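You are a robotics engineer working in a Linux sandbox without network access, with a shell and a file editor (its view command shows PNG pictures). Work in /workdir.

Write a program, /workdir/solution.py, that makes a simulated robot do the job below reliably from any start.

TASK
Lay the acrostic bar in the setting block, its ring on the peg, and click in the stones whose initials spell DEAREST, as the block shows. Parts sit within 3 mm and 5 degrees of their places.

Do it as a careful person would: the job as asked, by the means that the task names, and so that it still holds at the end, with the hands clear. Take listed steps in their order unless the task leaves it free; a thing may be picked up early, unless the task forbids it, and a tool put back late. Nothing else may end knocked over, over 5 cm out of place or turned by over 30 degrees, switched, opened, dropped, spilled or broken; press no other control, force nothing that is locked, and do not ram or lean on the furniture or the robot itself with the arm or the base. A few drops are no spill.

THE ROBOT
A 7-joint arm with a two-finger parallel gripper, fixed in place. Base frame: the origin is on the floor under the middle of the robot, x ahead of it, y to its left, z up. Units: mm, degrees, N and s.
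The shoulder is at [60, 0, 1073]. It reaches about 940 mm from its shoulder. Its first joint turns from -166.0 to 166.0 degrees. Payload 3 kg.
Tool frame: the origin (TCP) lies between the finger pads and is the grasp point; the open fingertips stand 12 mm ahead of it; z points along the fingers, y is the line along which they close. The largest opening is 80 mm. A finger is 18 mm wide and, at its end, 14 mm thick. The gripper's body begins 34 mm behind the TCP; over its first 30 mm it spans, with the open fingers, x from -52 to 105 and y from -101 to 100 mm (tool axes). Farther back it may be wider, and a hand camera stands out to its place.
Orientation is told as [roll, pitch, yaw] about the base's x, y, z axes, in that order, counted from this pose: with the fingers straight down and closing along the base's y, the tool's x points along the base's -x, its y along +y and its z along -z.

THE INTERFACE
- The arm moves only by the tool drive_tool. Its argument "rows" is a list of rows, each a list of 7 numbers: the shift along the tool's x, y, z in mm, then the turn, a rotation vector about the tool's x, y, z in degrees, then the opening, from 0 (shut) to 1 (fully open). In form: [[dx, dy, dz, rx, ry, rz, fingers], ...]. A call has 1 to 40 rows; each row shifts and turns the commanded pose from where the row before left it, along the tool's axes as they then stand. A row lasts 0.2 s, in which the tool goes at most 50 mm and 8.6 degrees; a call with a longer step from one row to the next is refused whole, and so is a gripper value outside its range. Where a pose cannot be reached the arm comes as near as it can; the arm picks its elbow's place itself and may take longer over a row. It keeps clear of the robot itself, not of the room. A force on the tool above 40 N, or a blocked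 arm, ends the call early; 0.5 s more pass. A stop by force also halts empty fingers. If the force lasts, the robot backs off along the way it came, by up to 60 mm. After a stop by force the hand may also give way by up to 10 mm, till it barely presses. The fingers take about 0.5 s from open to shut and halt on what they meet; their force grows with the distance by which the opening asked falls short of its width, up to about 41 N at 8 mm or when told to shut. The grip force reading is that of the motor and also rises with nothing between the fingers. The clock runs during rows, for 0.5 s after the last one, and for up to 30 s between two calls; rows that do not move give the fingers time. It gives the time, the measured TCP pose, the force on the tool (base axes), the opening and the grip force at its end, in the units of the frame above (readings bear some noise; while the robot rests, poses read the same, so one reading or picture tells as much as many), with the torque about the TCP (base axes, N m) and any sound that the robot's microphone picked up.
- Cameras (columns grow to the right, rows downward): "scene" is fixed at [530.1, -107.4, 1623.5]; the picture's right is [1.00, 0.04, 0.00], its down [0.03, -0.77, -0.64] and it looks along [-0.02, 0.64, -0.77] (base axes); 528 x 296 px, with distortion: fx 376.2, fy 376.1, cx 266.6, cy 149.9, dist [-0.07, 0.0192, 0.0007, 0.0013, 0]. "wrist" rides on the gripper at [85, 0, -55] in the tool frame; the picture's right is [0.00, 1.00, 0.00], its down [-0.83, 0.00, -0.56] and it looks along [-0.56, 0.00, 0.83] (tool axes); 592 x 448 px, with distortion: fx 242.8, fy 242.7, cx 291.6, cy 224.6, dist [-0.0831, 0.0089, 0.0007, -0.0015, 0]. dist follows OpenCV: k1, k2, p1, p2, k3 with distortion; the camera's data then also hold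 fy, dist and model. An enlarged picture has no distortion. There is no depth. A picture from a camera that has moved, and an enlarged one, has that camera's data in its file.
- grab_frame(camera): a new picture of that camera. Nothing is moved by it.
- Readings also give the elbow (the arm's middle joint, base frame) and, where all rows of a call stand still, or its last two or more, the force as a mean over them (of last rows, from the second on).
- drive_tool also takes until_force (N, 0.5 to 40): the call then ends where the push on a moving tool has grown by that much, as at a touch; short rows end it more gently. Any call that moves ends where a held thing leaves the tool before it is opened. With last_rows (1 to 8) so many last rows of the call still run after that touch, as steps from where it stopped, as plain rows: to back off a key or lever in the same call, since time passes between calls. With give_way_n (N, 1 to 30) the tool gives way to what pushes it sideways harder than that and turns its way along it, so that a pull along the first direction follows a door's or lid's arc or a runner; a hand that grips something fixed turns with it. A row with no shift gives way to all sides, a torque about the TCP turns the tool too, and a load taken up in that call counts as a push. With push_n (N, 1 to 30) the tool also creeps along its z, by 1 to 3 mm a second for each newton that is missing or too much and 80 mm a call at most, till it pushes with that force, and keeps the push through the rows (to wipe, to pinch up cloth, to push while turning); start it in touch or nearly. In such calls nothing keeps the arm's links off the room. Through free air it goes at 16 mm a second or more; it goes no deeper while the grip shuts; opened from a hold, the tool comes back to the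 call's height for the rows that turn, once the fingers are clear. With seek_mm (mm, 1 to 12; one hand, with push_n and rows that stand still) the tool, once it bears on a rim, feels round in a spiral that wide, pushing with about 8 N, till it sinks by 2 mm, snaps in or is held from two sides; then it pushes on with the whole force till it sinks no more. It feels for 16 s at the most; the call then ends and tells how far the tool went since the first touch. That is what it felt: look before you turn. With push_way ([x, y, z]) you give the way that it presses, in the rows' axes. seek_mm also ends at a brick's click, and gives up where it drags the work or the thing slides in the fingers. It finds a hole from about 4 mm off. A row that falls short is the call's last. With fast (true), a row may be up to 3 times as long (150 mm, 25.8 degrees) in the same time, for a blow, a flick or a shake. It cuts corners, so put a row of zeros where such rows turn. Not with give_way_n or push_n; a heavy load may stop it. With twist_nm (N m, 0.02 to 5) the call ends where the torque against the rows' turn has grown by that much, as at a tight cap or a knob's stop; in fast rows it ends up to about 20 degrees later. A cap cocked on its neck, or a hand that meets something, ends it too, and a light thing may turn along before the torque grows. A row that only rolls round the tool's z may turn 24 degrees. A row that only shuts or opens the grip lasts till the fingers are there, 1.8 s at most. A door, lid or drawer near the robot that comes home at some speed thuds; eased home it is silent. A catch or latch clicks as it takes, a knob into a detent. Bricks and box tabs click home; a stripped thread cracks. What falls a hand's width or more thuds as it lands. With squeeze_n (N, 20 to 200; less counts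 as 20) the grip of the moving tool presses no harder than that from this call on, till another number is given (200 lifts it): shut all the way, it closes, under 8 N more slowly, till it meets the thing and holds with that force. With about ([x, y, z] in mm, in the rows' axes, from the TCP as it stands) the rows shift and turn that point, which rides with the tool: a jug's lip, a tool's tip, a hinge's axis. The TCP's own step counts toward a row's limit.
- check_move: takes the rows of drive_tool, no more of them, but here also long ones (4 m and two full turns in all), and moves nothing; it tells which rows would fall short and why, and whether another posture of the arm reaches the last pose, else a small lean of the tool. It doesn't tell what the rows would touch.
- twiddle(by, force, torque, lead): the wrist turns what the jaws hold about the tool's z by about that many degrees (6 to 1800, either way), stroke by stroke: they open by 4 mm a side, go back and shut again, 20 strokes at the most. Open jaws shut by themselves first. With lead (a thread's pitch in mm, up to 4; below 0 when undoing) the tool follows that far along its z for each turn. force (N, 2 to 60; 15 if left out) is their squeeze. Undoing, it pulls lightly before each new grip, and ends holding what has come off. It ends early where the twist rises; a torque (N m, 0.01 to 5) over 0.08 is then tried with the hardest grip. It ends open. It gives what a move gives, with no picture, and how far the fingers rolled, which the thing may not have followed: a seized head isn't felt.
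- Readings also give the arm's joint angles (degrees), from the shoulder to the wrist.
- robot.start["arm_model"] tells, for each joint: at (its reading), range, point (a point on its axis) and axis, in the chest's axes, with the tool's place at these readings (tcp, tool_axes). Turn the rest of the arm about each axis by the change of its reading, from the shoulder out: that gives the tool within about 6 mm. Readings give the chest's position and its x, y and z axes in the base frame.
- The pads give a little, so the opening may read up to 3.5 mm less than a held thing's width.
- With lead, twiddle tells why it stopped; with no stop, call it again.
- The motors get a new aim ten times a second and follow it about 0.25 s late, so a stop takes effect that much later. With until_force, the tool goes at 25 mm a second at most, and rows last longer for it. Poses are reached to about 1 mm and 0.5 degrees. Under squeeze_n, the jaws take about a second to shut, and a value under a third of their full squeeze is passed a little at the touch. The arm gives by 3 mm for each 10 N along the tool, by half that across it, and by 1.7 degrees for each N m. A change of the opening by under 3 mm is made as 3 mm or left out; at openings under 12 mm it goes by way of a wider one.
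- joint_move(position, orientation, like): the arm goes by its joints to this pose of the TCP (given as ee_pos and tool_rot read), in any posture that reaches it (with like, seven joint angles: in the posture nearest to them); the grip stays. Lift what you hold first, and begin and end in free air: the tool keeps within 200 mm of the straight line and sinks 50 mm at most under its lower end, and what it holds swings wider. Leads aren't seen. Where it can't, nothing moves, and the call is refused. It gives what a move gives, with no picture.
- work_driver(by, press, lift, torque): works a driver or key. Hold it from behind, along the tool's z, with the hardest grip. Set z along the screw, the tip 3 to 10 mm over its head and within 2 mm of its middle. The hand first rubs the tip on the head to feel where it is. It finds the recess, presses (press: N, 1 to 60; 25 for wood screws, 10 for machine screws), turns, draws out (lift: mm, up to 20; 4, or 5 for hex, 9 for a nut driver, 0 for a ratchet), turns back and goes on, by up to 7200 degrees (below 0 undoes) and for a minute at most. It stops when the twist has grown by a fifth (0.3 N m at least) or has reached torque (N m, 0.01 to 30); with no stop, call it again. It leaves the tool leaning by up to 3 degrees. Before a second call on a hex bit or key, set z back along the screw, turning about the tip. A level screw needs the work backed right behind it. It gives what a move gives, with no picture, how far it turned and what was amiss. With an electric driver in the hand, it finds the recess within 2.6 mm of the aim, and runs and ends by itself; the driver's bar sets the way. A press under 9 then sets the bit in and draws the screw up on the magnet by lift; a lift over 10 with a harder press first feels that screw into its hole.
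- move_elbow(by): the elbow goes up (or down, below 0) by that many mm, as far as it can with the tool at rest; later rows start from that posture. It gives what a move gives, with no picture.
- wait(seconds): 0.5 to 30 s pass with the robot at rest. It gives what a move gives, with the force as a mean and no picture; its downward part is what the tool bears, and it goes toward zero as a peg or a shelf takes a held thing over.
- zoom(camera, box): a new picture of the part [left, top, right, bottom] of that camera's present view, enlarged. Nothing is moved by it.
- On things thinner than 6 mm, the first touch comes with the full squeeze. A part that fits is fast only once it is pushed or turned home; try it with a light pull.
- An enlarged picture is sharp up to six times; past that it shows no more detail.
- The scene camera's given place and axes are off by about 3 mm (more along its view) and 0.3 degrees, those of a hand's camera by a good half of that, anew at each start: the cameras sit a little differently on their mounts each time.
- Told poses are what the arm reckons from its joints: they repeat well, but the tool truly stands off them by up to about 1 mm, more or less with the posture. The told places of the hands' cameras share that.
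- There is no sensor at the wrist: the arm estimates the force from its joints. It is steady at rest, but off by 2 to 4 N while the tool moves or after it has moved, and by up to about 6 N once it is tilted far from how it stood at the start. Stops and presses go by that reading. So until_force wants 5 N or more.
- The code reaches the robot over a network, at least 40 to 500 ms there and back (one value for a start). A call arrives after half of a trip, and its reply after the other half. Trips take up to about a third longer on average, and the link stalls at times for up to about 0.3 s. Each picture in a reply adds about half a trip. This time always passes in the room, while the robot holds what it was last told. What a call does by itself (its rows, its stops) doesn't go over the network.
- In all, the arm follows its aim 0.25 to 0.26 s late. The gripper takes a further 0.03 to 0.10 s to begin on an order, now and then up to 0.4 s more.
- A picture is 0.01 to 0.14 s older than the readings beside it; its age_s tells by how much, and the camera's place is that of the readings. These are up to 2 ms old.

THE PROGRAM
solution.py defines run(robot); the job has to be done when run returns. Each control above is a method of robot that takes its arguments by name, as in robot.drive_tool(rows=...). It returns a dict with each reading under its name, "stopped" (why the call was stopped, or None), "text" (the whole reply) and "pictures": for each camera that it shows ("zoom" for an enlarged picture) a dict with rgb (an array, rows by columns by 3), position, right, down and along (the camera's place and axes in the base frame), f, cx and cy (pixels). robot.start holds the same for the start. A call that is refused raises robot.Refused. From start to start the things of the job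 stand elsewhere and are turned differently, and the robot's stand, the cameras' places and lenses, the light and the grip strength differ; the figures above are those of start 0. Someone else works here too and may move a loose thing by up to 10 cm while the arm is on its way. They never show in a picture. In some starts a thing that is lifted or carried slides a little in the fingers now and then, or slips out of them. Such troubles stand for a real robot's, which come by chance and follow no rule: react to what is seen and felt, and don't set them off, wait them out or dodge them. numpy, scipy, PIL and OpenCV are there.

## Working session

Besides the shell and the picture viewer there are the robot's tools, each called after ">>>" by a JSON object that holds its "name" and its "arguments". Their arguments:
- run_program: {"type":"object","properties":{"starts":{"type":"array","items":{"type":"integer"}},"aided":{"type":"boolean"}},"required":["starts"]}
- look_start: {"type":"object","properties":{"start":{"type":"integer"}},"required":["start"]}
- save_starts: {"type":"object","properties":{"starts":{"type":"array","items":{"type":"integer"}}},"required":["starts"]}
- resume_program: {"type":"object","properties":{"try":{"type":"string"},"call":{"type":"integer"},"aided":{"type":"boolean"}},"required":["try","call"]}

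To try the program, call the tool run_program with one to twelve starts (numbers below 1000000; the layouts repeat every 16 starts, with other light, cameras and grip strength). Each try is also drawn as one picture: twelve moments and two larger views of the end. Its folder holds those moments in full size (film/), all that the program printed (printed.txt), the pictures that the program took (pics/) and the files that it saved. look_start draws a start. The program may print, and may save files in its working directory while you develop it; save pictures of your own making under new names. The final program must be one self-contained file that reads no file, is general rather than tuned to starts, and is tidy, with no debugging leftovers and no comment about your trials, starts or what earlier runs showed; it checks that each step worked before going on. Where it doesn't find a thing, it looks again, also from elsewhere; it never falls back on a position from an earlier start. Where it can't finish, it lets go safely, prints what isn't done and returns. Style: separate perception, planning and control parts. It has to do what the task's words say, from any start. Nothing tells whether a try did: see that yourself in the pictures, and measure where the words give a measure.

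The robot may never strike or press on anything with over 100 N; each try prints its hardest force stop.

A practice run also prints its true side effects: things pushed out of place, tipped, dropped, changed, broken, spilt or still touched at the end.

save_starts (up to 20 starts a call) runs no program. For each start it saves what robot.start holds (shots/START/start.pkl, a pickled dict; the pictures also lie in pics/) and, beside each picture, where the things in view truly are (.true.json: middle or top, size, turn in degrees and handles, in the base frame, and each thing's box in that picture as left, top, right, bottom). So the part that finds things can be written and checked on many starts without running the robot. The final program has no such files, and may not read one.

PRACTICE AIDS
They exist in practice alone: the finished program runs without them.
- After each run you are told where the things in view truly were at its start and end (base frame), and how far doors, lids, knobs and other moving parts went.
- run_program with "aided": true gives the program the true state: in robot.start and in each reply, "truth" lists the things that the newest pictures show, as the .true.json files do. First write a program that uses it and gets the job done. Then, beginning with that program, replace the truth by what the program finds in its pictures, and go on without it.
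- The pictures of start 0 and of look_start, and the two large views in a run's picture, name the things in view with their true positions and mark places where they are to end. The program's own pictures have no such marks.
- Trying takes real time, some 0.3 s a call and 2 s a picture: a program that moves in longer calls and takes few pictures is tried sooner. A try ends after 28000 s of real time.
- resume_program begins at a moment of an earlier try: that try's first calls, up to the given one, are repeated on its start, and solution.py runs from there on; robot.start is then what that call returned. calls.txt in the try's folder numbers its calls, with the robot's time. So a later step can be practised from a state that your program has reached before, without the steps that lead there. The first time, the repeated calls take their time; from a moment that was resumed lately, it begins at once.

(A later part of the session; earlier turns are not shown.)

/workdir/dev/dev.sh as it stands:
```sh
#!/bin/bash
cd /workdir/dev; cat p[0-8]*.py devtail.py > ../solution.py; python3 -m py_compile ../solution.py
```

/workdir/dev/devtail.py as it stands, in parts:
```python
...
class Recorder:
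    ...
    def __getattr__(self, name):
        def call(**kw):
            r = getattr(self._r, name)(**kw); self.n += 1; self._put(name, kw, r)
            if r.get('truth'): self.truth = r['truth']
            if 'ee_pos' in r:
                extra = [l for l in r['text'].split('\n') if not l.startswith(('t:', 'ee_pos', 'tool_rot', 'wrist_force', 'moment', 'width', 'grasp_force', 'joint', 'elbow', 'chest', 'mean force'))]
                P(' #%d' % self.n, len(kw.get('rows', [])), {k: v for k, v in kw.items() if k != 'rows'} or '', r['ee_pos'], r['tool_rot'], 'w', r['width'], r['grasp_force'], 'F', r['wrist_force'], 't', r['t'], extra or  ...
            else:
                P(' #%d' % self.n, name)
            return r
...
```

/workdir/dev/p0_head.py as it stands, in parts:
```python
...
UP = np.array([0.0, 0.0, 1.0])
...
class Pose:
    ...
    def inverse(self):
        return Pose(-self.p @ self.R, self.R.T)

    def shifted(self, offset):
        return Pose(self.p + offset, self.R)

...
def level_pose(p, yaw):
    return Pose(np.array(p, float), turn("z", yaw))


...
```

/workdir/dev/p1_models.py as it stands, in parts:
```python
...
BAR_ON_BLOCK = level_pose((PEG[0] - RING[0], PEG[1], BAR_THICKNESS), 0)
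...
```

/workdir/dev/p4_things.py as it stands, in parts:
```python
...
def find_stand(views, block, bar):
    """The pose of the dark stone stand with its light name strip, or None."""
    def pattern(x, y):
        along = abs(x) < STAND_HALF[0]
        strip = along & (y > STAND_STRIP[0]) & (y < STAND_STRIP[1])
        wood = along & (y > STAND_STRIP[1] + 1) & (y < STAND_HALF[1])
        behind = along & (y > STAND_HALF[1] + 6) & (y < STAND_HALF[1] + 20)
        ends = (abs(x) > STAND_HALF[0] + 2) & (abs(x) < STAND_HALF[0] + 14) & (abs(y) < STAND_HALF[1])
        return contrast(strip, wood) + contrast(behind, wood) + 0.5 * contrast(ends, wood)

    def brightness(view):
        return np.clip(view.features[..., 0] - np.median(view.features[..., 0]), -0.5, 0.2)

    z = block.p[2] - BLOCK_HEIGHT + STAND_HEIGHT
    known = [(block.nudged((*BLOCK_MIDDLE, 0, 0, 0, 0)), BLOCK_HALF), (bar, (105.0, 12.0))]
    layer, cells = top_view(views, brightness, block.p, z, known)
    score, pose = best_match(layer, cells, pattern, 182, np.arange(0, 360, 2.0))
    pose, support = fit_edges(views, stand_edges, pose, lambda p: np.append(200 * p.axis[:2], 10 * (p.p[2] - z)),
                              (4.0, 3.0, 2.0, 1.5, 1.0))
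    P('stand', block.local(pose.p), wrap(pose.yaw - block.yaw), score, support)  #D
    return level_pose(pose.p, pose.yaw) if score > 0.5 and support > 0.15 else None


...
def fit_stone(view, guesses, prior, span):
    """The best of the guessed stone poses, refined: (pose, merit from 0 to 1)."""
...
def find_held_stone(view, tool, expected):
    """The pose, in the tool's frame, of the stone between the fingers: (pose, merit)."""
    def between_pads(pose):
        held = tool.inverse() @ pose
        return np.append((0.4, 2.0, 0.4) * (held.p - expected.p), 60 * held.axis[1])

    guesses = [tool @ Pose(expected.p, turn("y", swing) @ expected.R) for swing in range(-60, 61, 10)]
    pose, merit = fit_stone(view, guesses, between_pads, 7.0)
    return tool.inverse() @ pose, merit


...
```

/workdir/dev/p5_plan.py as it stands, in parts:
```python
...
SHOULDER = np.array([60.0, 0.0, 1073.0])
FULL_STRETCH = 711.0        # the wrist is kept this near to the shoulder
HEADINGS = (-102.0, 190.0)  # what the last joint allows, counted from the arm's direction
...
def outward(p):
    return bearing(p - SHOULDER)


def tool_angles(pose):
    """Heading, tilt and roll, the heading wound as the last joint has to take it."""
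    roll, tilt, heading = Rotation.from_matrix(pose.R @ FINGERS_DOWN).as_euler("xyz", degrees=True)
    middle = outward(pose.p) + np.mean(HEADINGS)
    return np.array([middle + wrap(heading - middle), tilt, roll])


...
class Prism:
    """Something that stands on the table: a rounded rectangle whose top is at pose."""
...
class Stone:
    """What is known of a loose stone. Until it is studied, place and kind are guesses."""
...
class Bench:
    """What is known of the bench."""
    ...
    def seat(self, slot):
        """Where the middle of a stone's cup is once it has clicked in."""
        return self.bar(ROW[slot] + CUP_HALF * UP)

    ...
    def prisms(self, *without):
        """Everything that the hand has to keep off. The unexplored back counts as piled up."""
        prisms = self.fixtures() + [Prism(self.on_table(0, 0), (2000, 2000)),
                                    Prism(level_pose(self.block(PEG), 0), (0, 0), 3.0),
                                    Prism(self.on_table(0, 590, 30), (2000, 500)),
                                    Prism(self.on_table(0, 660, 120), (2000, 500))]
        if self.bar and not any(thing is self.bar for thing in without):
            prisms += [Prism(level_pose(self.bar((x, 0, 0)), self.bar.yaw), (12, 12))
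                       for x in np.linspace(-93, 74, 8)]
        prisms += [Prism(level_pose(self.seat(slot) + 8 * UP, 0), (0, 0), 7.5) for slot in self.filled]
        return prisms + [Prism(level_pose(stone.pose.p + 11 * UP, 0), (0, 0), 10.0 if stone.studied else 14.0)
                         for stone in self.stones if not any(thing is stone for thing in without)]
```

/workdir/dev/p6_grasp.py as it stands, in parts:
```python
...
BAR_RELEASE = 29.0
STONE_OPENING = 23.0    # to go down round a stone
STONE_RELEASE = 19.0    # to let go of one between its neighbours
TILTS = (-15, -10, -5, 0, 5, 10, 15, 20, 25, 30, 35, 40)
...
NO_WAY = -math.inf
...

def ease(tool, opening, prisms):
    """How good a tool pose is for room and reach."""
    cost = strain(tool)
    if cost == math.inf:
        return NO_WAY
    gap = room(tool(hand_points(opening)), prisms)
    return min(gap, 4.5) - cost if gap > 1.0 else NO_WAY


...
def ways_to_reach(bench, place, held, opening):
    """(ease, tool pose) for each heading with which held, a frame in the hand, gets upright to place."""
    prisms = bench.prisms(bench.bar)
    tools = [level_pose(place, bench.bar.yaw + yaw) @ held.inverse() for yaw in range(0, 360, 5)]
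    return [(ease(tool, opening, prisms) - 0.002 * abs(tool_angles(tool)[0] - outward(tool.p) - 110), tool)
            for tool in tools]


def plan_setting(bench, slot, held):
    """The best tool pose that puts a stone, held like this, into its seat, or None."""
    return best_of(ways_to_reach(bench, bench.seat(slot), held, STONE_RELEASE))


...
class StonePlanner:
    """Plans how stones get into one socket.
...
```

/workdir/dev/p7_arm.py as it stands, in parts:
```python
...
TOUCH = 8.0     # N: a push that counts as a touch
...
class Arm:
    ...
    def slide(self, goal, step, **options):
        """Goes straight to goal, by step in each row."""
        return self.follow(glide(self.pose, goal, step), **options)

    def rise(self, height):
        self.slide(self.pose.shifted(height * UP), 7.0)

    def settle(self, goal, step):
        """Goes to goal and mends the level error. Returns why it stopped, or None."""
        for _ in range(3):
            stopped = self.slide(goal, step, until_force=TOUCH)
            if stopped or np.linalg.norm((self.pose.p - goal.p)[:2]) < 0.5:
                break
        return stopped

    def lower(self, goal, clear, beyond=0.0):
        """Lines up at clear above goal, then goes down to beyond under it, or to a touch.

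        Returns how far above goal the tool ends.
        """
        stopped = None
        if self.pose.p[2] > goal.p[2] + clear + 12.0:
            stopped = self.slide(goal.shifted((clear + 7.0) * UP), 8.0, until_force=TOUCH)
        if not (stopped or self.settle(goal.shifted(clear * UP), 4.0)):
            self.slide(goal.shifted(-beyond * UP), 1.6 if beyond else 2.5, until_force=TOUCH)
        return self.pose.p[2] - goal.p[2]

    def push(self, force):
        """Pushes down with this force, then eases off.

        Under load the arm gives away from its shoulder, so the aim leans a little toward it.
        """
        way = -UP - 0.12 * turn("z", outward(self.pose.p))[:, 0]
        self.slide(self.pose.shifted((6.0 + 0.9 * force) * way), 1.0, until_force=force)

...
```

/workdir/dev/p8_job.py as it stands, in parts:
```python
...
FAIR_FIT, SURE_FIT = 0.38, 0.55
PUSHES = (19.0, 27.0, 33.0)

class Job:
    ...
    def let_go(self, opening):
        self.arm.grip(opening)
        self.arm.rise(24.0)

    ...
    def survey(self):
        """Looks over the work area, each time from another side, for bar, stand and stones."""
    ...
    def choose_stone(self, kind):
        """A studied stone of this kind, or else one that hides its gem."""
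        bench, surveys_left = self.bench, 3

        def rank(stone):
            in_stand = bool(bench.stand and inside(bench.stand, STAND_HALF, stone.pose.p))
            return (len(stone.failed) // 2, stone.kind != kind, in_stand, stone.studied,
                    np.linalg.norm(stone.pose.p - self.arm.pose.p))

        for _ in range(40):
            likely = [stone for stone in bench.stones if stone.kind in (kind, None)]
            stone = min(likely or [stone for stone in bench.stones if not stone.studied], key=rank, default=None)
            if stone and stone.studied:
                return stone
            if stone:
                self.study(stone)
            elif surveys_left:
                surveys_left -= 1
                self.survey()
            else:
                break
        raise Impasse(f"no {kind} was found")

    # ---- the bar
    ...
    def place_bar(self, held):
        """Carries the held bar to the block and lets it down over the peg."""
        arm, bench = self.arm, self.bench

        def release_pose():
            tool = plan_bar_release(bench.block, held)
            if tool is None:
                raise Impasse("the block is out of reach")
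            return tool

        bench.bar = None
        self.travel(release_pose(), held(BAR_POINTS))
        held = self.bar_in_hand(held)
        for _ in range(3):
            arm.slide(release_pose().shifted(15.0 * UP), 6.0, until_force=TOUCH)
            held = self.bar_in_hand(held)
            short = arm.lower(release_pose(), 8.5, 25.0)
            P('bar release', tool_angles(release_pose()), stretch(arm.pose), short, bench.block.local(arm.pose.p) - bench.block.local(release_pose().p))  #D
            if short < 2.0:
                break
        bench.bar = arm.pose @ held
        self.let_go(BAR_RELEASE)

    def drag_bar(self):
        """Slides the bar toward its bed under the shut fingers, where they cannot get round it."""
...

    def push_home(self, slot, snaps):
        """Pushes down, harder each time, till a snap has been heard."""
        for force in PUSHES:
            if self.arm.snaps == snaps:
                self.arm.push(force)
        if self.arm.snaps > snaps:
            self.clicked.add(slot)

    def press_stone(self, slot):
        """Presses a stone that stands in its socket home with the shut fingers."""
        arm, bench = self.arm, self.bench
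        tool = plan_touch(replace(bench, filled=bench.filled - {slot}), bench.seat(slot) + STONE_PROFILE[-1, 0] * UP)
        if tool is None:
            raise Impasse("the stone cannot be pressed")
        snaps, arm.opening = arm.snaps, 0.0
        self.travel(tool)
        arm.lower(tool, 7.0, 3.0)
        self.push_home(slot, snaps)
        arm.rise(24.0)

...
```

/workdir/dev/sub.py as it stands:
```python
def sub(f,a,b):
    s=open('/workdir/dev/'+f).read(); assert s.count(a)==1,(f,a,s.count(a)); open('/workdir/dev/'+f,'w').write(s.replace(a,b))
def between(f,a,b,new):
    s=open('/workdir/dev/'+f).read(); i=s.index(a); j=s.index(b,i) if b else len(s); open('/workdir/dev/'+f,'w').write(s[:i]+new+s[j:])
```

View /workdir/tmp/m.png

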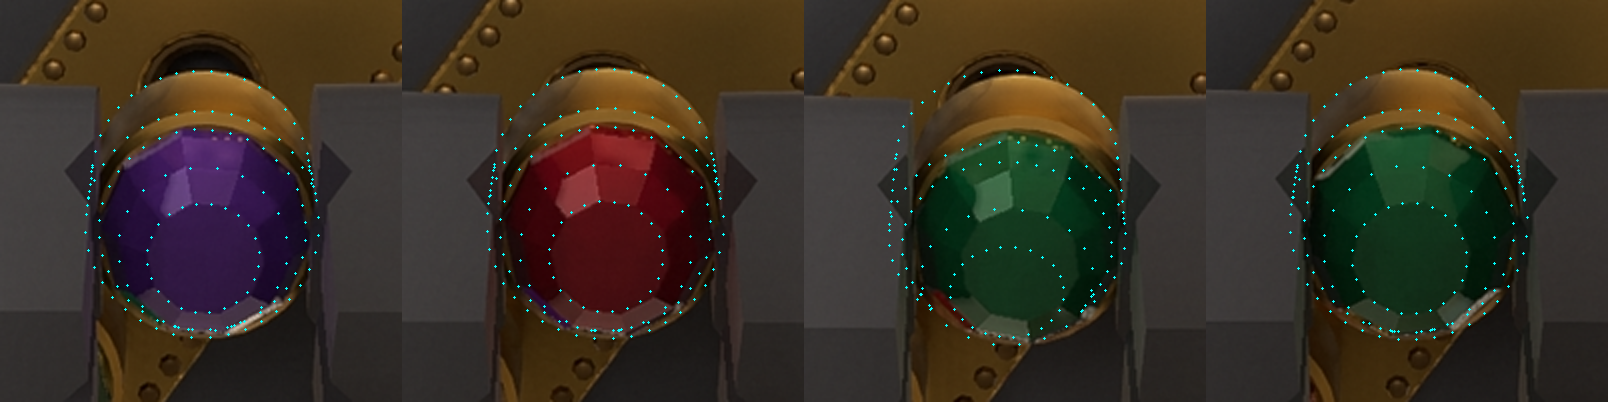

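```bash
cd /workdir/dev; python3 - <<'EOF'
from sub import *
sub('p4_things.py','''    pose, merit = fit_stone(view, guesses, between_pads, 7.0)
    return''','''    unmoved = fit_stone(view, [tool @ expected], between_pads, 1.5)
    moved = fit_stone(view, guesses, between_pads, 7.0)
    pose, merit = moved if moved[1] > unmoved[1] + 0.05 else unmoved
    return''')
sub('p4_things.py',"score > 0.5 and support > 0.15","score > 0.6 and support > 0.15")
sub('p5_plan.py',"FULL_STRETCH = 711.0 ","FULL_STRETCH = 714.5 ")
sub('p5_plan.py','''        prisms += [Prism(level_pose(self.seat(slot) + 8 * UP, 0), (0, 0), 7.5) for slot in self.filled]
''','''        prisms += [Prism(level_pose(self.seat(slot) + z * UP, 0), (0, 0), radius)
                   for slot in self.filled for z, radius in ((3.9, 7.5), (6.0, 6.4), (8.0, 5.3))]
''')
sub('p6_grasp.py',"STONE_RELEASE = 19.0 ","STONE_RELEASE = 18.5 ")
sub('p6_grasp.py','''def ease(tool, opening, prisms):
    """How good a tool pose is for room and reach."""''','''def ease(tool, opening, prisms, least_gap=1.0):
    """How good a tool pose is for room and reach."""''')
sub('p6_grasp.py',"if gap > 1.0 else NO_WAY","if gap > least_gap else NO_WAY")
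between('p6_grasp.py','    tools = [level_pose(place, bench.bar.yaw + yaw)','def plan_setting','''    tools = [level_pose(place, bench.bar.yaw + yaw) @ held.inverse() for yaw in range(0, 360, 3)]
    return [(ease(tool, opening, prisms, 0.0) - 0.002 * abs(tool_angles(tool)[0] - outward(tool.p) - 110), tool)
            for tool in tools]


''')
between('p7_arm.py','    def settle','    def push','''    def lower(self, goal, clear, beyond=0.0):
        """Lines up at clear above goal, then goes down to beyond under it, or to a touch.

        Each stage mends the error of the last. Returns how far above goal the tool ends.
        """
        for height, step in ((clear + 7.0, 8.0), (clear, 4.0), (-beyond, 1.6 if beyond > 1.0 else 2.5)):
            if self.pose.p[2] > goal.p[2] + height + 2.0:
                if self.slide(goal.shifted(height * UP), step, until_force=TOUCH):
                    break
        return self.pose.p[2] - goal.p[2]

''')
sub('p8_job.py','''        bench.bar = arm.pose @ held
        self.let_go(BAR_RELEASE)''','''        bench.bar = arm.pose @ held
        if bench.bar.lean > 4.0:    # the lower finger needs room to open
            arm.rise(0.5 + 0.1 * bench.bar.lean)
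        self.let_go(BAR_RELEASE)''')
sub('p8_job.py',"PUSHES = (19.0, 27.0, 33.0)","PUSHES = (19.0, 26.0)           # with the stone between the pads\nPRESSES = (24.0, 30.0, 35.0)    # with the shut fingers on its gem")
sub('p8_job.py','''    def push_home(self, slot, snaps):
        """Pushes down, harder each time, till a snap has been heard."""
        for force in PUSHES:''','''    def push_home(self, slot, snaps, forces):
        """Pushes down, harder each time, till a snap has been heard."""
        for force in forces:''')
sub('p8_job.py','''        self.push_home(slot, snaps)
        arm.rise''','''        self.push_home(slot, snaps, PRESSES)
        arm.rise''')
sub('p8_job.py',"            self.push_home(slot, snaps)\n","            self.push_home(slot, snaps, PUSHES)\n")
sub('p8_job.py','''                surveys_left -= 1
                self.survey()
''','''                surveys_left -= 1
                self.survey()
                if surveys_left == 1:   # a clear or yellow stone does not show on the golden bar
                    bench.stones += [Stone(level_pose(bench.seat(slot), 0))
                                     for slot in range(len(WORD)) if slot not in bench.filled]
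''')
sub('devtail.py',"'mean force'))]","'mean force', 'stops so far'))]")
EOF
./dev.sh; python3 - <<'EOF'
import sys; sys.path.insert(0,'/workdir/dev')
from lib import *
for name,blk in (('L7',level_pose((606.2,604.7,778),-45.1)),('L3',level_pose((676,534,778),-45))):
  B=Bench(blk); B.bar=B.block@BAR_ON_BLOCK
  for slot in range(7):
    t=time.time(); pl=StonePlanner(B,slot); print(name,slot,{k:round(float(v),1) for k,v in pl.settings.items() if v>NO_WAY},round(time.time()-t,2)); B.filled.add(slot)
EOF
```

```text
L7 0 {20: 0.1, 25: 3.0, 30: 4.3, 35: 4.3, 40: 4.4} 0.09
L7 1 {25: -1.4, 30: -0.0, 35: -0.7, 40: -1.3} 0.1
L7 2 {25: -0.3, 30: 0.8, 35: -0.4, 40: -0.7} 0.12
L7 3 {25: 0.7, 30: 1.4, 35: 0.3, 40: -0.7} 0.13
L7 4 {20: -1.5, 25: 1.4, 30: 2.0, 35: 0.5, 40: -0.4} 0.13
L7 5 {20: -0.7, 25: 1.5, 30: 2.2, 35: 0.7, 40: -0.2} 0.15
L7 6 {20: -0.7, 25: 2.0, 30: 2.6, 35: 0.9, 40: -0.1} 0.15
L3 0 {-15: -2.1, 15: -2.0, 20: 3.0, 25: 3.9, 30: 4.4, 35: 4.4, 40: 4.5} 0.1
L3 1 {20: -0.6, 25: 2.0, 30: 2.6, 35: 1.7, 40: 1.1} 0.11
L3 2 {20: -0.6, 25: 2.1, 30: 2.7, 35: 1.8, 40: 1.2} 0.11
L3 3 {20: -0.7, 25: 2.1, 30: 2.7, 35: 1.0, 40: 0.0} 0.12
L3 4 {20: -0.7, 25: 2.1, 30: 2.7, 35: 1.0, 40: 0.1} 0.13
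L3 5 {25: 1.5, 30: 2.6, 35: 0.9, 40: -0.0} 0.14
L3 6 {25: 1.4, 30: 2.5, 35: 0.8, 40: -0.1} 0.14
```

```bash
cd /workdir; ls; ls dev; wc -l dev/p*.py solution.py; ls runs | tail -10
```

```text
__pycache__
dev
pics
runs
shots
solution.py
start0
tmp
L.py
a1.py
a10.py
a11.py
a12.py
a13.py
a14.py
a2.py
a3.py
a4.py
a5.py
a6.py
a7.py
a8.py
a9.py
b1.py
b2.py
b3.py
b4.py
b5.py
base.py
build.sh
dev.sh
devtail.py
e1.py
e2.py
e3.py
e4.py
final.sh
lay.py
lib.py
mont.py
old_arm0.py
p0_head.py
p1_models.py
p2_view.py
p3_block.py
p4_things.py
p5_plan.py
p6_grasp.py
p7_arm.py
p8_job.py
sub.py
util.py
   100 dev/p0_head.py
   145 dev/p1_models.py
   191 dev/p2_view.py
    95 dev/p3_block.py
   216 dev/p4_things.py
   176 dev/p5_plan.py
   199 dev/p6_grasp.py
   111 dev/p7_arm.py
   503 dev/p8_job.py
  1763 solution.py
  3499 total
010_start167
010_start172
010_start175
011_start179
011_start181
011_start183
011_start184
011_start189
011_start191
012_start0
```

```bash
cd /workdir/dev; cat p8_job.py
```

```text
# ======================================================================
# Control: the job
# ======================================================================

# Views as (heading from the arm's direction, tilt, distance, dip).
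LEGEND_VIEWS = ((180, 34, 220, 0), (180, 34, 150, 0), (180, 10, 150, 15), (135, 25, 170, -15),
                (90, 15, 170, 0), (30, -8, 170, -5), (-45, 0, 200, 10))
STONE_VIEWS = ((140, 12, 150, 5), (60, 5, 150, 5), (180, 25, 150, 0), (-30, 5, 160, 5))
SURVEY_VIEWS = ((0, -5, 320, 2), (180, 15, 300, 5), (90, 5, 320, 5), (-80, 5, 320, 5))
WORK_AREA = ((-400.0, -260.0), (400.0, 100.0))  # where stones are sought (block frame)
FAIR_FIT, SURE_FIT = 0.38, 0.55
PUSHES = (19.0, 26.0)           # with the stone between the pads
PRESSES = (24.0, 30.0, 35.0)    # with the shut fingers on its gem


class Job:
    """Finds the bench, lays the bar and sets the stones, checking each step."""

    def __init__(self, robot):
        self.robot = robot
        self.arm = Arm(robot)
        self.home = self.arm.pose
        self.bench = None
        self.located = False
        self.laid = False
        self.clicked = set()
        self.surveys = 0
        self.blanks = []

    # ---- moving

    def travel(self, goal, load=NO_POINTS):
        """Goes to a safe height over goal."""
        points = np.concatenate([hand_points(self.arm.opening), load])
        stopped = self.arm.follow(route(self.arm.pose, goal, points, self.bench))
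        if stopped:
            raise Setback(f"stopped on the way: {stopped}")

    def face(self, target, view):
        """Brings the hand camera to a view of target."""
        heading, tilt, distance, dip = view
        self.travel(view_pose(self.arm.camera, target, distance, outward(target) + heading, tilt, dip))

    def let_go(self, opening):
        self.arm.grip(opening)
        self.arm.rise(24.0)

    def free_hand(self):
        """Lets down whatever the fingers still hold, right where they are."""
        arm = self.arm
        if arm.loaded:
            arm.slide(arm.pose.shifted((self.bench.table - arm.pose.p[2]) * UP), 2.5, until_force=TOUCH)
            self.let_go(arm.width + 6.0)

    # ---- finding things

    def spot_block(self):
        """The block's rough pose: from the scene camera, else with the arm elsewhere and its own camera."""
        for swing in (None, 45, 0, -45, 90, -90):
            cameras = ["scene"]
            if swing is not None:
                place = SHOULDER + turn("z", swing) @ (450.0, 0.0, 0.0)
                self.arm.slide(Pose(place, tool_axes(swing, 0.0)), 40.0)
                cameras.insert(0, "wrist")
            for view in itertools.chain(*map(self.arm.tiles, cameras)):
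                block = find_legend(view)
                if block:
                    return block
        raise Setback("the setting block was not found")

    def find_block(self):
        """Measures the block from several sides, which also gives the hand camera's true mount."""
        block = self.spot_block()
        self.bench = replace(self.bench, block=block) if self.bench else Bench(block)
        self.arm.opening = 80.0
        sightings = []
        for view in LEGEND_VIEWS:
            self.face(self.bench.block.p, view)
            picture = self.arm.look(self.bench.block(ROW[1:]), 12.0 if sightings else 40.0)
            sighting = sight_legend(picture)
            if sighting:
                sightings.append((picture, *sighting))
                self.bench.block = level_pose(sighting[0].p, sighting[0].yaw)
        if len(sightings) < 4:
            raise Setback("the block's legend could not be made out")
        mount, block, misfit = calibrate(sightings)
        P('calib', len(sightings), mount.p, block.p, block.yaw, misfit)  #D
        if misfit > 0.6:
            raise Setback("the views of the block disagree")
        self.arm.mount, self.bench.block, self.located = mount, block, True

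    def survey(self):
        """Looks over the work area, each time from another side, for bar, stand and stones."""
        bench, views = self.bench, []
        heading, tilt, distance, dip = SURVEY_VIEWS[self.surveys % len(SURVEY_VIEWS)]
        self.surveys += 1
        self.arm.opening = 80.0
        stops = sorted((-255, -85, 85, 255), reverse=bool(bench.block.local(self.arm.pose.p)[0] > 0))
        for x in stops:
            target = bench.on_table(x, -60).p
            self.travel(view_pose(self.arm.camera, target, distance, bench.block.yaw + 90 + heading, tilt, dip))
            views += [self.arm.look(bench.on_table(x, y, 8)(grid((-115, 115, 2), (-90, 90, 2), (0, 0, 1))), 0.0)
                      for y in (-140, 10)]
        bench.bar = bench.bar or spot_bar(views, bench.block)
        if bench.bar is None:
            raise Setback("the bar was not found")
        bench.stand = find_stand(views, bench.block, bench.bar) or bench.stand
        bench.stones, self.blanks = [], []
        for view in views:
            self.note_stones(view)
        P('survey', [(s.kind, np.round(bench.block.local(s.pose.p)[:2]).tolist()) for s in bench.stones], bench.stand and bench.stand.p)  #D

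    def note_stones(self, view):
        """Adds what looks like a stone in this picture to the bench."""
        bench = self.bench
        golden = [bench.bar(grid((-108, 103, 2), (-16, 16, 2), (-6, 0, 2)))]
        painted = [bench.block(grid((-76, 76, 2), (-6, 6, 2), (0, 0, 1)))]
        painted += [bench.seat(slot) + grid((-9, 9, 2), (-9, 9, 2), (-4, 9, 2)) for slot in bench.filled]
        for place, kind in spot_stones(view, bench.table + 11, golden, painted):
            where = bench.block.local(place)[:2]
            if (where < WORK_AREA[0]).any() or (where > WORK_AREA[1]).any():
                continue
            if any(np.linalg.norm((place - blank)[:2]) < 10 for blank in self.blanks):
                continue
            same = [stone for stone in bench.stones if np.linalg.norm((stone.pose.p - place)[:2]) < 14]
            if not same:
                bench.stones.append(Stone(level_pose(place, 0), kind))
            elif kind and not same[0].kind and not same[0].studied:
                same[0].pose, same[0].kind = level_pose(place, 0), kind

    def sight_stone(self, place, span):
        """The stone within span of place, from a close picture: (merit, pose, kind or None)."""
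        view = self.arm.look(place, span + 15.0)
        pose, merit = find_stone(view, place, self.bench.grounds(place), span)
        P('measure', pose.p, pose.lean, bearing(pose.axis), merit, gem_kind(view, pose), TR(pose.p))  #D
        return merit, pose, gem_kind(view, pose)

    def study(self, stone):
        """Looks closely at what may be a stone; if none is there, looks around for it."""
        bench, place, first = self.bench, stone.pose.p, len(stone.failed) + self.surveys - 1
        self.arm.opening = 60.0
        sights = []
        for count in range(first, first + 2):
            self.face(place, STONE_VIEWS[count % len(STONE_VIEWS)])
            sights.append(self.sight_stone(place, 16.0))
            merit, pose, kind = max(sights, key=lambda sight: sight[0] + 0.1 * bool(sight[2]))
            if merit > SURE_FIT and (kind or pose.lean > 110):
                break
        bench.stones.remove(stone)
        if merit < FAIR_FIT:
            self.blanks.append(place)
            self.face(place, (140, 10, 260, 5))
            self.note_stones(self.arm.look(place, 125.0))
        elif all(np.linalg.norm(bench.seat(slot) - pose.p) > 6 for slot in bench.filled):
            stone.pose, stone.kind, stone.studied = pose, kind, True
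            bench.stones = [other for other in bench.stones if np.linalg.norm(other.pose.p - pose.p) > 12] + [stone]

    def choose_stone(self, kind):
        """A studied stone of this kind, or else one that hides its gem."""
        bench, surveys_left = self.bench, 3

        def rank(stone):
            in_stand = bool(bench.stand and inside(bench.stand, STAND_HALF, stone.pose.p))
            return (len(stone.failed) // 2, stone.kind != kind, in_stand, stone.studied,
                    np.linalg.norm(stone.pose.p - self.arm.pose.p))

        for _ in range(40):
            likely = [stone for stone in bench.stones if stone.kind in (kind, None)]
            stone = min(likely or [stone for stone in bench.stones if not stone.studied], key=rank, default=None)
            if stone and stone.studied:
                return stone
            if stone:
                self.study(stone)
            elif surveys_left:
                surveys_left -= 1
                self.survey()
                if surveys_left == 1:   # a clear or yellow stone does not show on the golden bar
                    bench.stones += [Stone(level_pose(bench.seat(slot), 0))
                                     for slot in range(len(WORD)) if slot not in bench.filled]
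            else:
                break
        raise Impasse(f"no {kind} was found")

    # ---- the bar

    def study_bar(self):
        """Takes the bar's pose from a close picture."""
        bench = self.bench
        rough = level_pose(bench.bar.p, bench.block.yaw + wrap(2 * (bench.bar.yaw - bench.block.yaw)) / 2)
        heights = [bench.table + BAR_THICKNESS + h for h in (0, REST_HEIGHT, BLOCK_HEIGHT, BLOCK_HEIGHT + 4)]
        self.arm.opening = 80.0
        for heading, tilt in ((90, 0), (270, 20)):
            self.travel(view_pose(self.arm.camera, rough.p, 180.0, rough.yaw + heading, tilt, 8.0))
            view = self.arm.look(rough([(-100, 0, 0), (100, 0, 0)]), 22.0)
            bar, support = find_bar(view, rough, heights, bench.filled)
            P('study bar', bar((-9, 0, -3)), bar.yaw, bar.lean, support, TR(bar.p, 'bar'))  #D
            if support > FAIR_FIT:
                bench.bar = bar
                if bench.rest is None:
                    bench.rest = level_pose((*bar.p[:2], bench.table + REST_HEIGHT), bar.yaw)
                return
        bench.bar = None
        raise Setback("the bar is not where it was")

    def take_bar(self, grasp):
        """Lifts the bar and returns its pose in the tool's frame."""
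        arm, bench = self.arm, self.bench
        arm.opening = grasp.opening
        self.travel(grasp.tool)
        bar, support = refit_bar(arm.look(bench.bar(BAR_POINTS), 5.0), bench.bar, bench.filled, turned_like(bench.bar))
        P('bar hover', bar((-9, 0, -3)), bar.yaw, bar.lean, support, grasp.opening, grasp.held.p)  #D
        if support < FAIR_FIT:
            raise Setback("the bar has moved")
        if arm.lower(bar @ grasp.held.inverse(), 8.0) > 2.0:
            raise Setback("the fingers met something on the way to the bar")
        arm.grip(0.0)
        if abs(arm.width - 2 * BAR_HALF[1]) > 3.5:
            self.let_go(grasp.opening)
            raise Setback("the fingers missed the bar")
        return arm.pose.inverse() @ bar

    def bar_in_hand(self, held):
        """Checks that the bar is still held, and returns its present pose in the tool's frame."""
        arm = self.arm
        if not arm.loaded:
            raise Setback("the bar slipped out")
        bar, support = find_held_bar(arm.look((arm.pose @ held)(BAR_POINTS), 5.0), arm.pose, held, self.bench.filled)
        P('bar held', bar.p, held.p, Rotation.from_matrix(bar.R @ held.R.T).as_rotvec(degrees=True), support)  #D
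        return bar if support > FAIR_FIT else held

    def place_bar(self, held):
        """Carries the held bar to the block and lets it down over the peg."""
        arm, bench = self.arm, self.bench

        def release_pose():
            tool = plan_bar_release(bench.block, held)
            if tool is None:
                raise Impasse("the block is out of reach")
            return tool

        bench.bar = None
        self.travel(release_pose(), held(BAR_POINTS))
        held = self.bar_in_hand(held)
        for _ in range(3):
            arm.slide(release_pose().shifted(15.0 * UP), 6.0, until_force=TOUCH)
            held = self.bar_in_hand(held)
            short = arm.lower(release_pose(), 8.5, 25.0)
            P('bar release', tool_angles(release_pose()), stretch(arm.pose), short, bench.block.local(arm.pose.p) - bench.block.local(release_pose().p))  #D
            if short < 2.0:
                break
        bench.bar = arm.pose @ held
        if bench.bar.lean > 4.0:    # the lower finger needs room to open
            arm.rise(0.5 + 0.1 * bench.bar.lean)
        self.let_go(BAR_RELEASE)

    def drag_bar(self):
        """Slides the bar toward its bed under the shut fingers, where they cannot get round it."""
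        handle, shift = plan_drag(self.bench)
        tool = plan_touch(self.bench, handle)
        if tool is None:
            raise Setback("the bar cannot be reached where it lies")
        P('drag', handle, shift, tool_angles(tool))  #D
        self.arm.opening = 0.0
        self.travel(tool)
        self.arm.lower(tool, 6.0, 10.0)
        self.arm.wipe(shift + 1.5 * unit(shift))
        self.arm.rise(24.0)

    def bed_views(self):
        """Pictures of the bed from both sides, each with the block's pose in it."""
        bench = self.bench
        bed, seen = bench.block @ BAR_ON_BLOCK, False
        self.arm.opening = 80.0
        for heading, tilt in ((90, 0), (270, 25)):
            self.travel(view_pose(self.arm.camera, bed.p, 170.0, bed.yaw + heading, tilt))
            view = self.arm.look(bed(grid((-105, 90, 2), (-38, 12, 2), (-3, -3, 1))), 5.0)
            block, support = fit_edges([view], legend_edges, bench.block, turned_like(bench.block),
                                       (3.0, 2.0, 1.0, 0.6, 0.4, 0.4))
            P('bed view', support, block.p - bench.block.p)  #D
            if support > 0.25:
                seen = True
                yield view, block
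        self.located = seen

    def check_bar(self):
        """Looks whether the bar lies in its bed, and notes exactly where."""
        bench = self.bench
        for view, block in self.bed_views():
            bar, support = refit_bar(view, block @ BAR_ON_BLOCK, bench.filled)
            P('check bar', block.local(bar([RING, (86, 0, 0)])) - BAR_ON_BLOCK([RING, (86, 0, 0)]), bar.lean, support, TR(bar.p, 'bar'))  #D
            if support > FAIR_FIT and lies_in_bed(bar, block):
                on_block = block.inverse() @ bar
                bench.block = level_pose((*block.p[:2], bench.block.p[2]), block.yaw)
                bench.bar = bench.block @ level_pose((*on_block.p[:2], BAR_THICKNESS), on_block.yaw)
                return True
        return False

    def lay_bar(self):
        """One attempt at laying the bar."""
        if not self.located:
            self.find_block()
        bench = self.bench
        if bench.bar is None:
            self.survey()
        self.study_bar()
        if not lies_in_bed(bench.bar, bench.block):
            grasp = plan_bar_grasp(bench)
            if grasp:
                self.place_bar(self.take_bar(grasp))
            else:
                self.drag_bar()
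        self.laid = self.check_bar()
        if not self.laid:
            raise Setback("the bar does not lie in its bed")

    # ---- the stones

    def line_up(self, stone, planner, wanted):
        """Brings the open fingers over a stone and returns the grasp, as seen from there."""
        for _ in range(4):
            grasp = planner.grasp(stone, wanted)
            if grasp is None:
                break
            P('grasp', tool_angles(grasp.tool), stretch(grasp.tool), grasp.release_tilt, grasp.sets, grasp.opening)  #D
            self.arm.opening = grasp.opening
            self.travel(grasp.tool)
            before = stone.pose
            merit, pose, _ = self.sight_stone(before.p, 8.0)
            if merit < FAIR_FIT:
                break
            stone.pose = pose
            if np.linalg.norm(pose.p - before.p) < 4 and angle_between(pose.axis, before.axis) < 12:
                return replace(grasp, tool=grasp.tool.shifted(pose.p - before.p))
        stone.studied = False
        stone.failed.append(grasp)
        raise Setback("the stone is not where it was" if grasp else "the stone cannot be gripped where it lies")

    def take_stone(self, stone, grasp):
        arm = self.arm
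        stone.studied = False
        if arm.lower(grasp.tool, 10.0) < 2.0:
            arm.grip(0.0)
            if arm.loaded:
                self.bench.stones.remove(stone)
                return
            arm.grip(grasp.opening)
        stone.failed.append(grasp)
        raise Setback("the fingers did not get the stone")

    def put_down(self, grasp, planner):
        """Lays the held stone on a free part of the table."""
        tool = planner.place(grasp) or grasp.tool
        P('place', tool.p, tool_angles(tool))  #D
        self.travel(tool, grasp.held(STONE_POINTS))
        self.arm.lower(tool, 7.0, 0.5)
        self.let_go(STONE_OPENING)

    def stone_in_hand(self, view, held):
        """Checks that the stone is still held, and returns its present pose in the tool's frame."""
        if not self.arm.loaded:
            raise Setback("the stone slipped out")
        seen, merit = find_held_stone(view, self.arm.pose, held)
        swing = wrap(math.degrees(math.atan2(seen.axis[0], -seen.axis[2]) - math.atan2(held.axis[0], -held.axis[2])))
        P('held', seen.p, held.p, swing, merit)  #D
        if merit < FAIR_FIT:
            return held
        return Pose(seen.p * (1, 0, 1), turn("y", -swing) @ held.R if abs(swing) > 6 else held.R)

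    def enter_socket(self, slot, held):
        """Brings the held stone's pin into its socket. Returns whether it went in, and the hold."""
        arm, bench = self.arm, self.bench
        for attempt in range(4):
            tool = plan_setting(bench, slot, held)
            if tool is None:
                break
            if attempt == 0 or angle_between(tool.R[:, 0], arm.pose.R[:, 0]) > 8:
                self.travel(tool, held(STONE_POINTS))
            arm.slide(tool.shifted(12.0 * UP), 6.0, until_force=TOUCH)
            view = arm.look([arm.pose(held.p), bench.seat(slot)], 26.0)
            was, held = held, self.stone_in_hand(view, held)
            if angle_between(held.axis, was.axis) > 1 or np.linalg.norm(held.p - was.p) > 2.5:
                continue
            bar, support = refit_bar(view, bench.bar, bench.filled | {slot}, placed_like(bench.bar))
            P('bar local', bar(ROW[slot]) - bench.bar(ROW[slot]), support, tool_angles(tool), stretch(tool))  #D
            seat = bar(ROW[slot] + CUP_HALF * UP) if support > 0.3 else bench.seat(slot)
            short = arm.lower(Pose(seat - tool.R @ held.p, tool.R), 7.0, 10.0)
            P('entered', arm.pose(held.p) - seat)  #D
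            if not arm.loaded:
                raise Setback("the stone slipped out")
            if abs(short) < 3.3:
                return True, held
        return False, held

    def push_home(self, slot, snaps, forces):
        """Pushes down, harder each time, till a snap has been heard."""
        for force in forces:
            if self.arm.snaps == snaps:
                self.arm.push(force)
        if self.arm.snaps > snaps:
            self.clicked.add(slot)

    def press_stone(self, slot):
        """Presses a stone that stands in its socket home with the shut fingers."""
        arm, bench = self.arm, self.bench
        tool = plan_touch(replace(bench, filled=bench.filled - {slot}), bench.seat(slot) + STONE_PROFILE[-1, 0] * UP)
        if tool is None:
            raise Impasse("the stone cannot be pressed")
        snaps, arm.opening = arm.snaps, 0.0
        self.travel(tool)
        arm.lower(tool, 7.0, 3.0)
        self.push_home(slot, snaps, PRESSES)
        arm.rise(24.0)

    def check_stone(self, slot):
        """Looks whether a stone stands in this socket; if so, it also shows how the bar has shifted."""
        seat = self.bench.seat(slot)
        pose, merit = find_set_stone(self.arm.look(seat, 22.0), seat)
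        P('set?', pose.p - seat, pose.lean, merit, TR(seat))  #D
        stands = merit > FAIR_FIT and pose.lean < 12 and np.linalg.norm(pose.p - seat) < 3.5
        if stands:
            self.bench.bar = self.bench.bar.shifted((0.7, 0.7, 0.0) * (pose.p - seat))
        return stands

    def carry_stone(self, stone, grasp, planner, slot):
        """Takes the held stone to its socket, or else to the table. Returns whether it is in the socket."""
        snaps = self.arm.snaps
        entered, held = self.enter_socket(slot, grasp.held) if grasp.sets else (False, grasp.held)
        if entered:
            self.push_home(slot, snaps, PUSHES)
            self.let_go(STONE_RELEASE)
            if self.check_stone(slot) or slot in self.clicked:
                return True
        else:
            self.put_down(replace(grasp, held=held), planner)
        if grasp.sets:
            stone.failed.append(grasp)
            self.laid = False
        return False

    def set_stone(self, slot):
        """One attempt at a socket: sets its stone, or turns a stone nearer to upright."""
        self.laid = self.laid or self.check_bar()
        if not self.laid:
            self.lay_bar()
        bench = self.bench
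        if slot in bench.filled:
            self.press_stone(slot)
            return
        stone = self.choose_stone(WORD[slot])
        planner = StonePlanner(bench, slot)
        grasp = self.line_up(stone, planner, stone.kind == WORD[slot])
        self.take_stone(stone, grasp)
        try:
            if self.carry_stone(stone, grasp, planner, slot):
                bench.filled.add(slot)
        finally:
            if slot not in bench.filled:
                stone.pose = level_pose((*self.arm.pose(grasp.held.p)[:2], bench.table + 11), 0)
                bench.stones.append(stone)

    # ---- the whole

    def persist(self, step, done, attempts):
        """Repeats a step till done() holds. Returns whether it does."""
        for _ in range(attempts):
            if done():
                break
            try:
                step()
            except (Setback, self.robot.Refused) as setback:
                print(f"Setback: {setback}.")
                P('SETBACK', setback)  #D
                self.free_hand()
                if isinstance(setback, Impasse):
                    break
        return done()

    def work(self):
        """Does the job and returns a list of what is not done."""
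        if not self.persist(self.find_block, lambda: self.located, 3):
            return ["the setting block was not found"]
        if not self.persist(self.lay_bar, lambda: self.laid, 10):
            return ["the bar is not laid", "no stone is set"]
        for slot in range(len(WORD)):
            P('=== slot', slot)  #D
            self.persist(lambda: self.set_stone(slot), lambda: slot in self.clicked, 16)
        self.laid = self.check_bar()
        undone = [] if self.persist(self.lay_bar, lambda: self.laid, 4) else ["the bar is not in its bed"]
        return undone + [f"the {WORD[slot]} in socket {slot + 1} has not clicked in"
                         for slot in range(len(WORD)) if slot not in self.clicked]

    def withdraw(self):
        if self.bench:
            self.travel(self.home)


def run(robot):
    robot = Recorder(robot)  #D
    job = Job(robot)
    undone = job.work()
    job.withdraw()
    print("Not done: " + "; ".join(undone) + "." if undone else "The bar is laid and spells DEAREST.")
```

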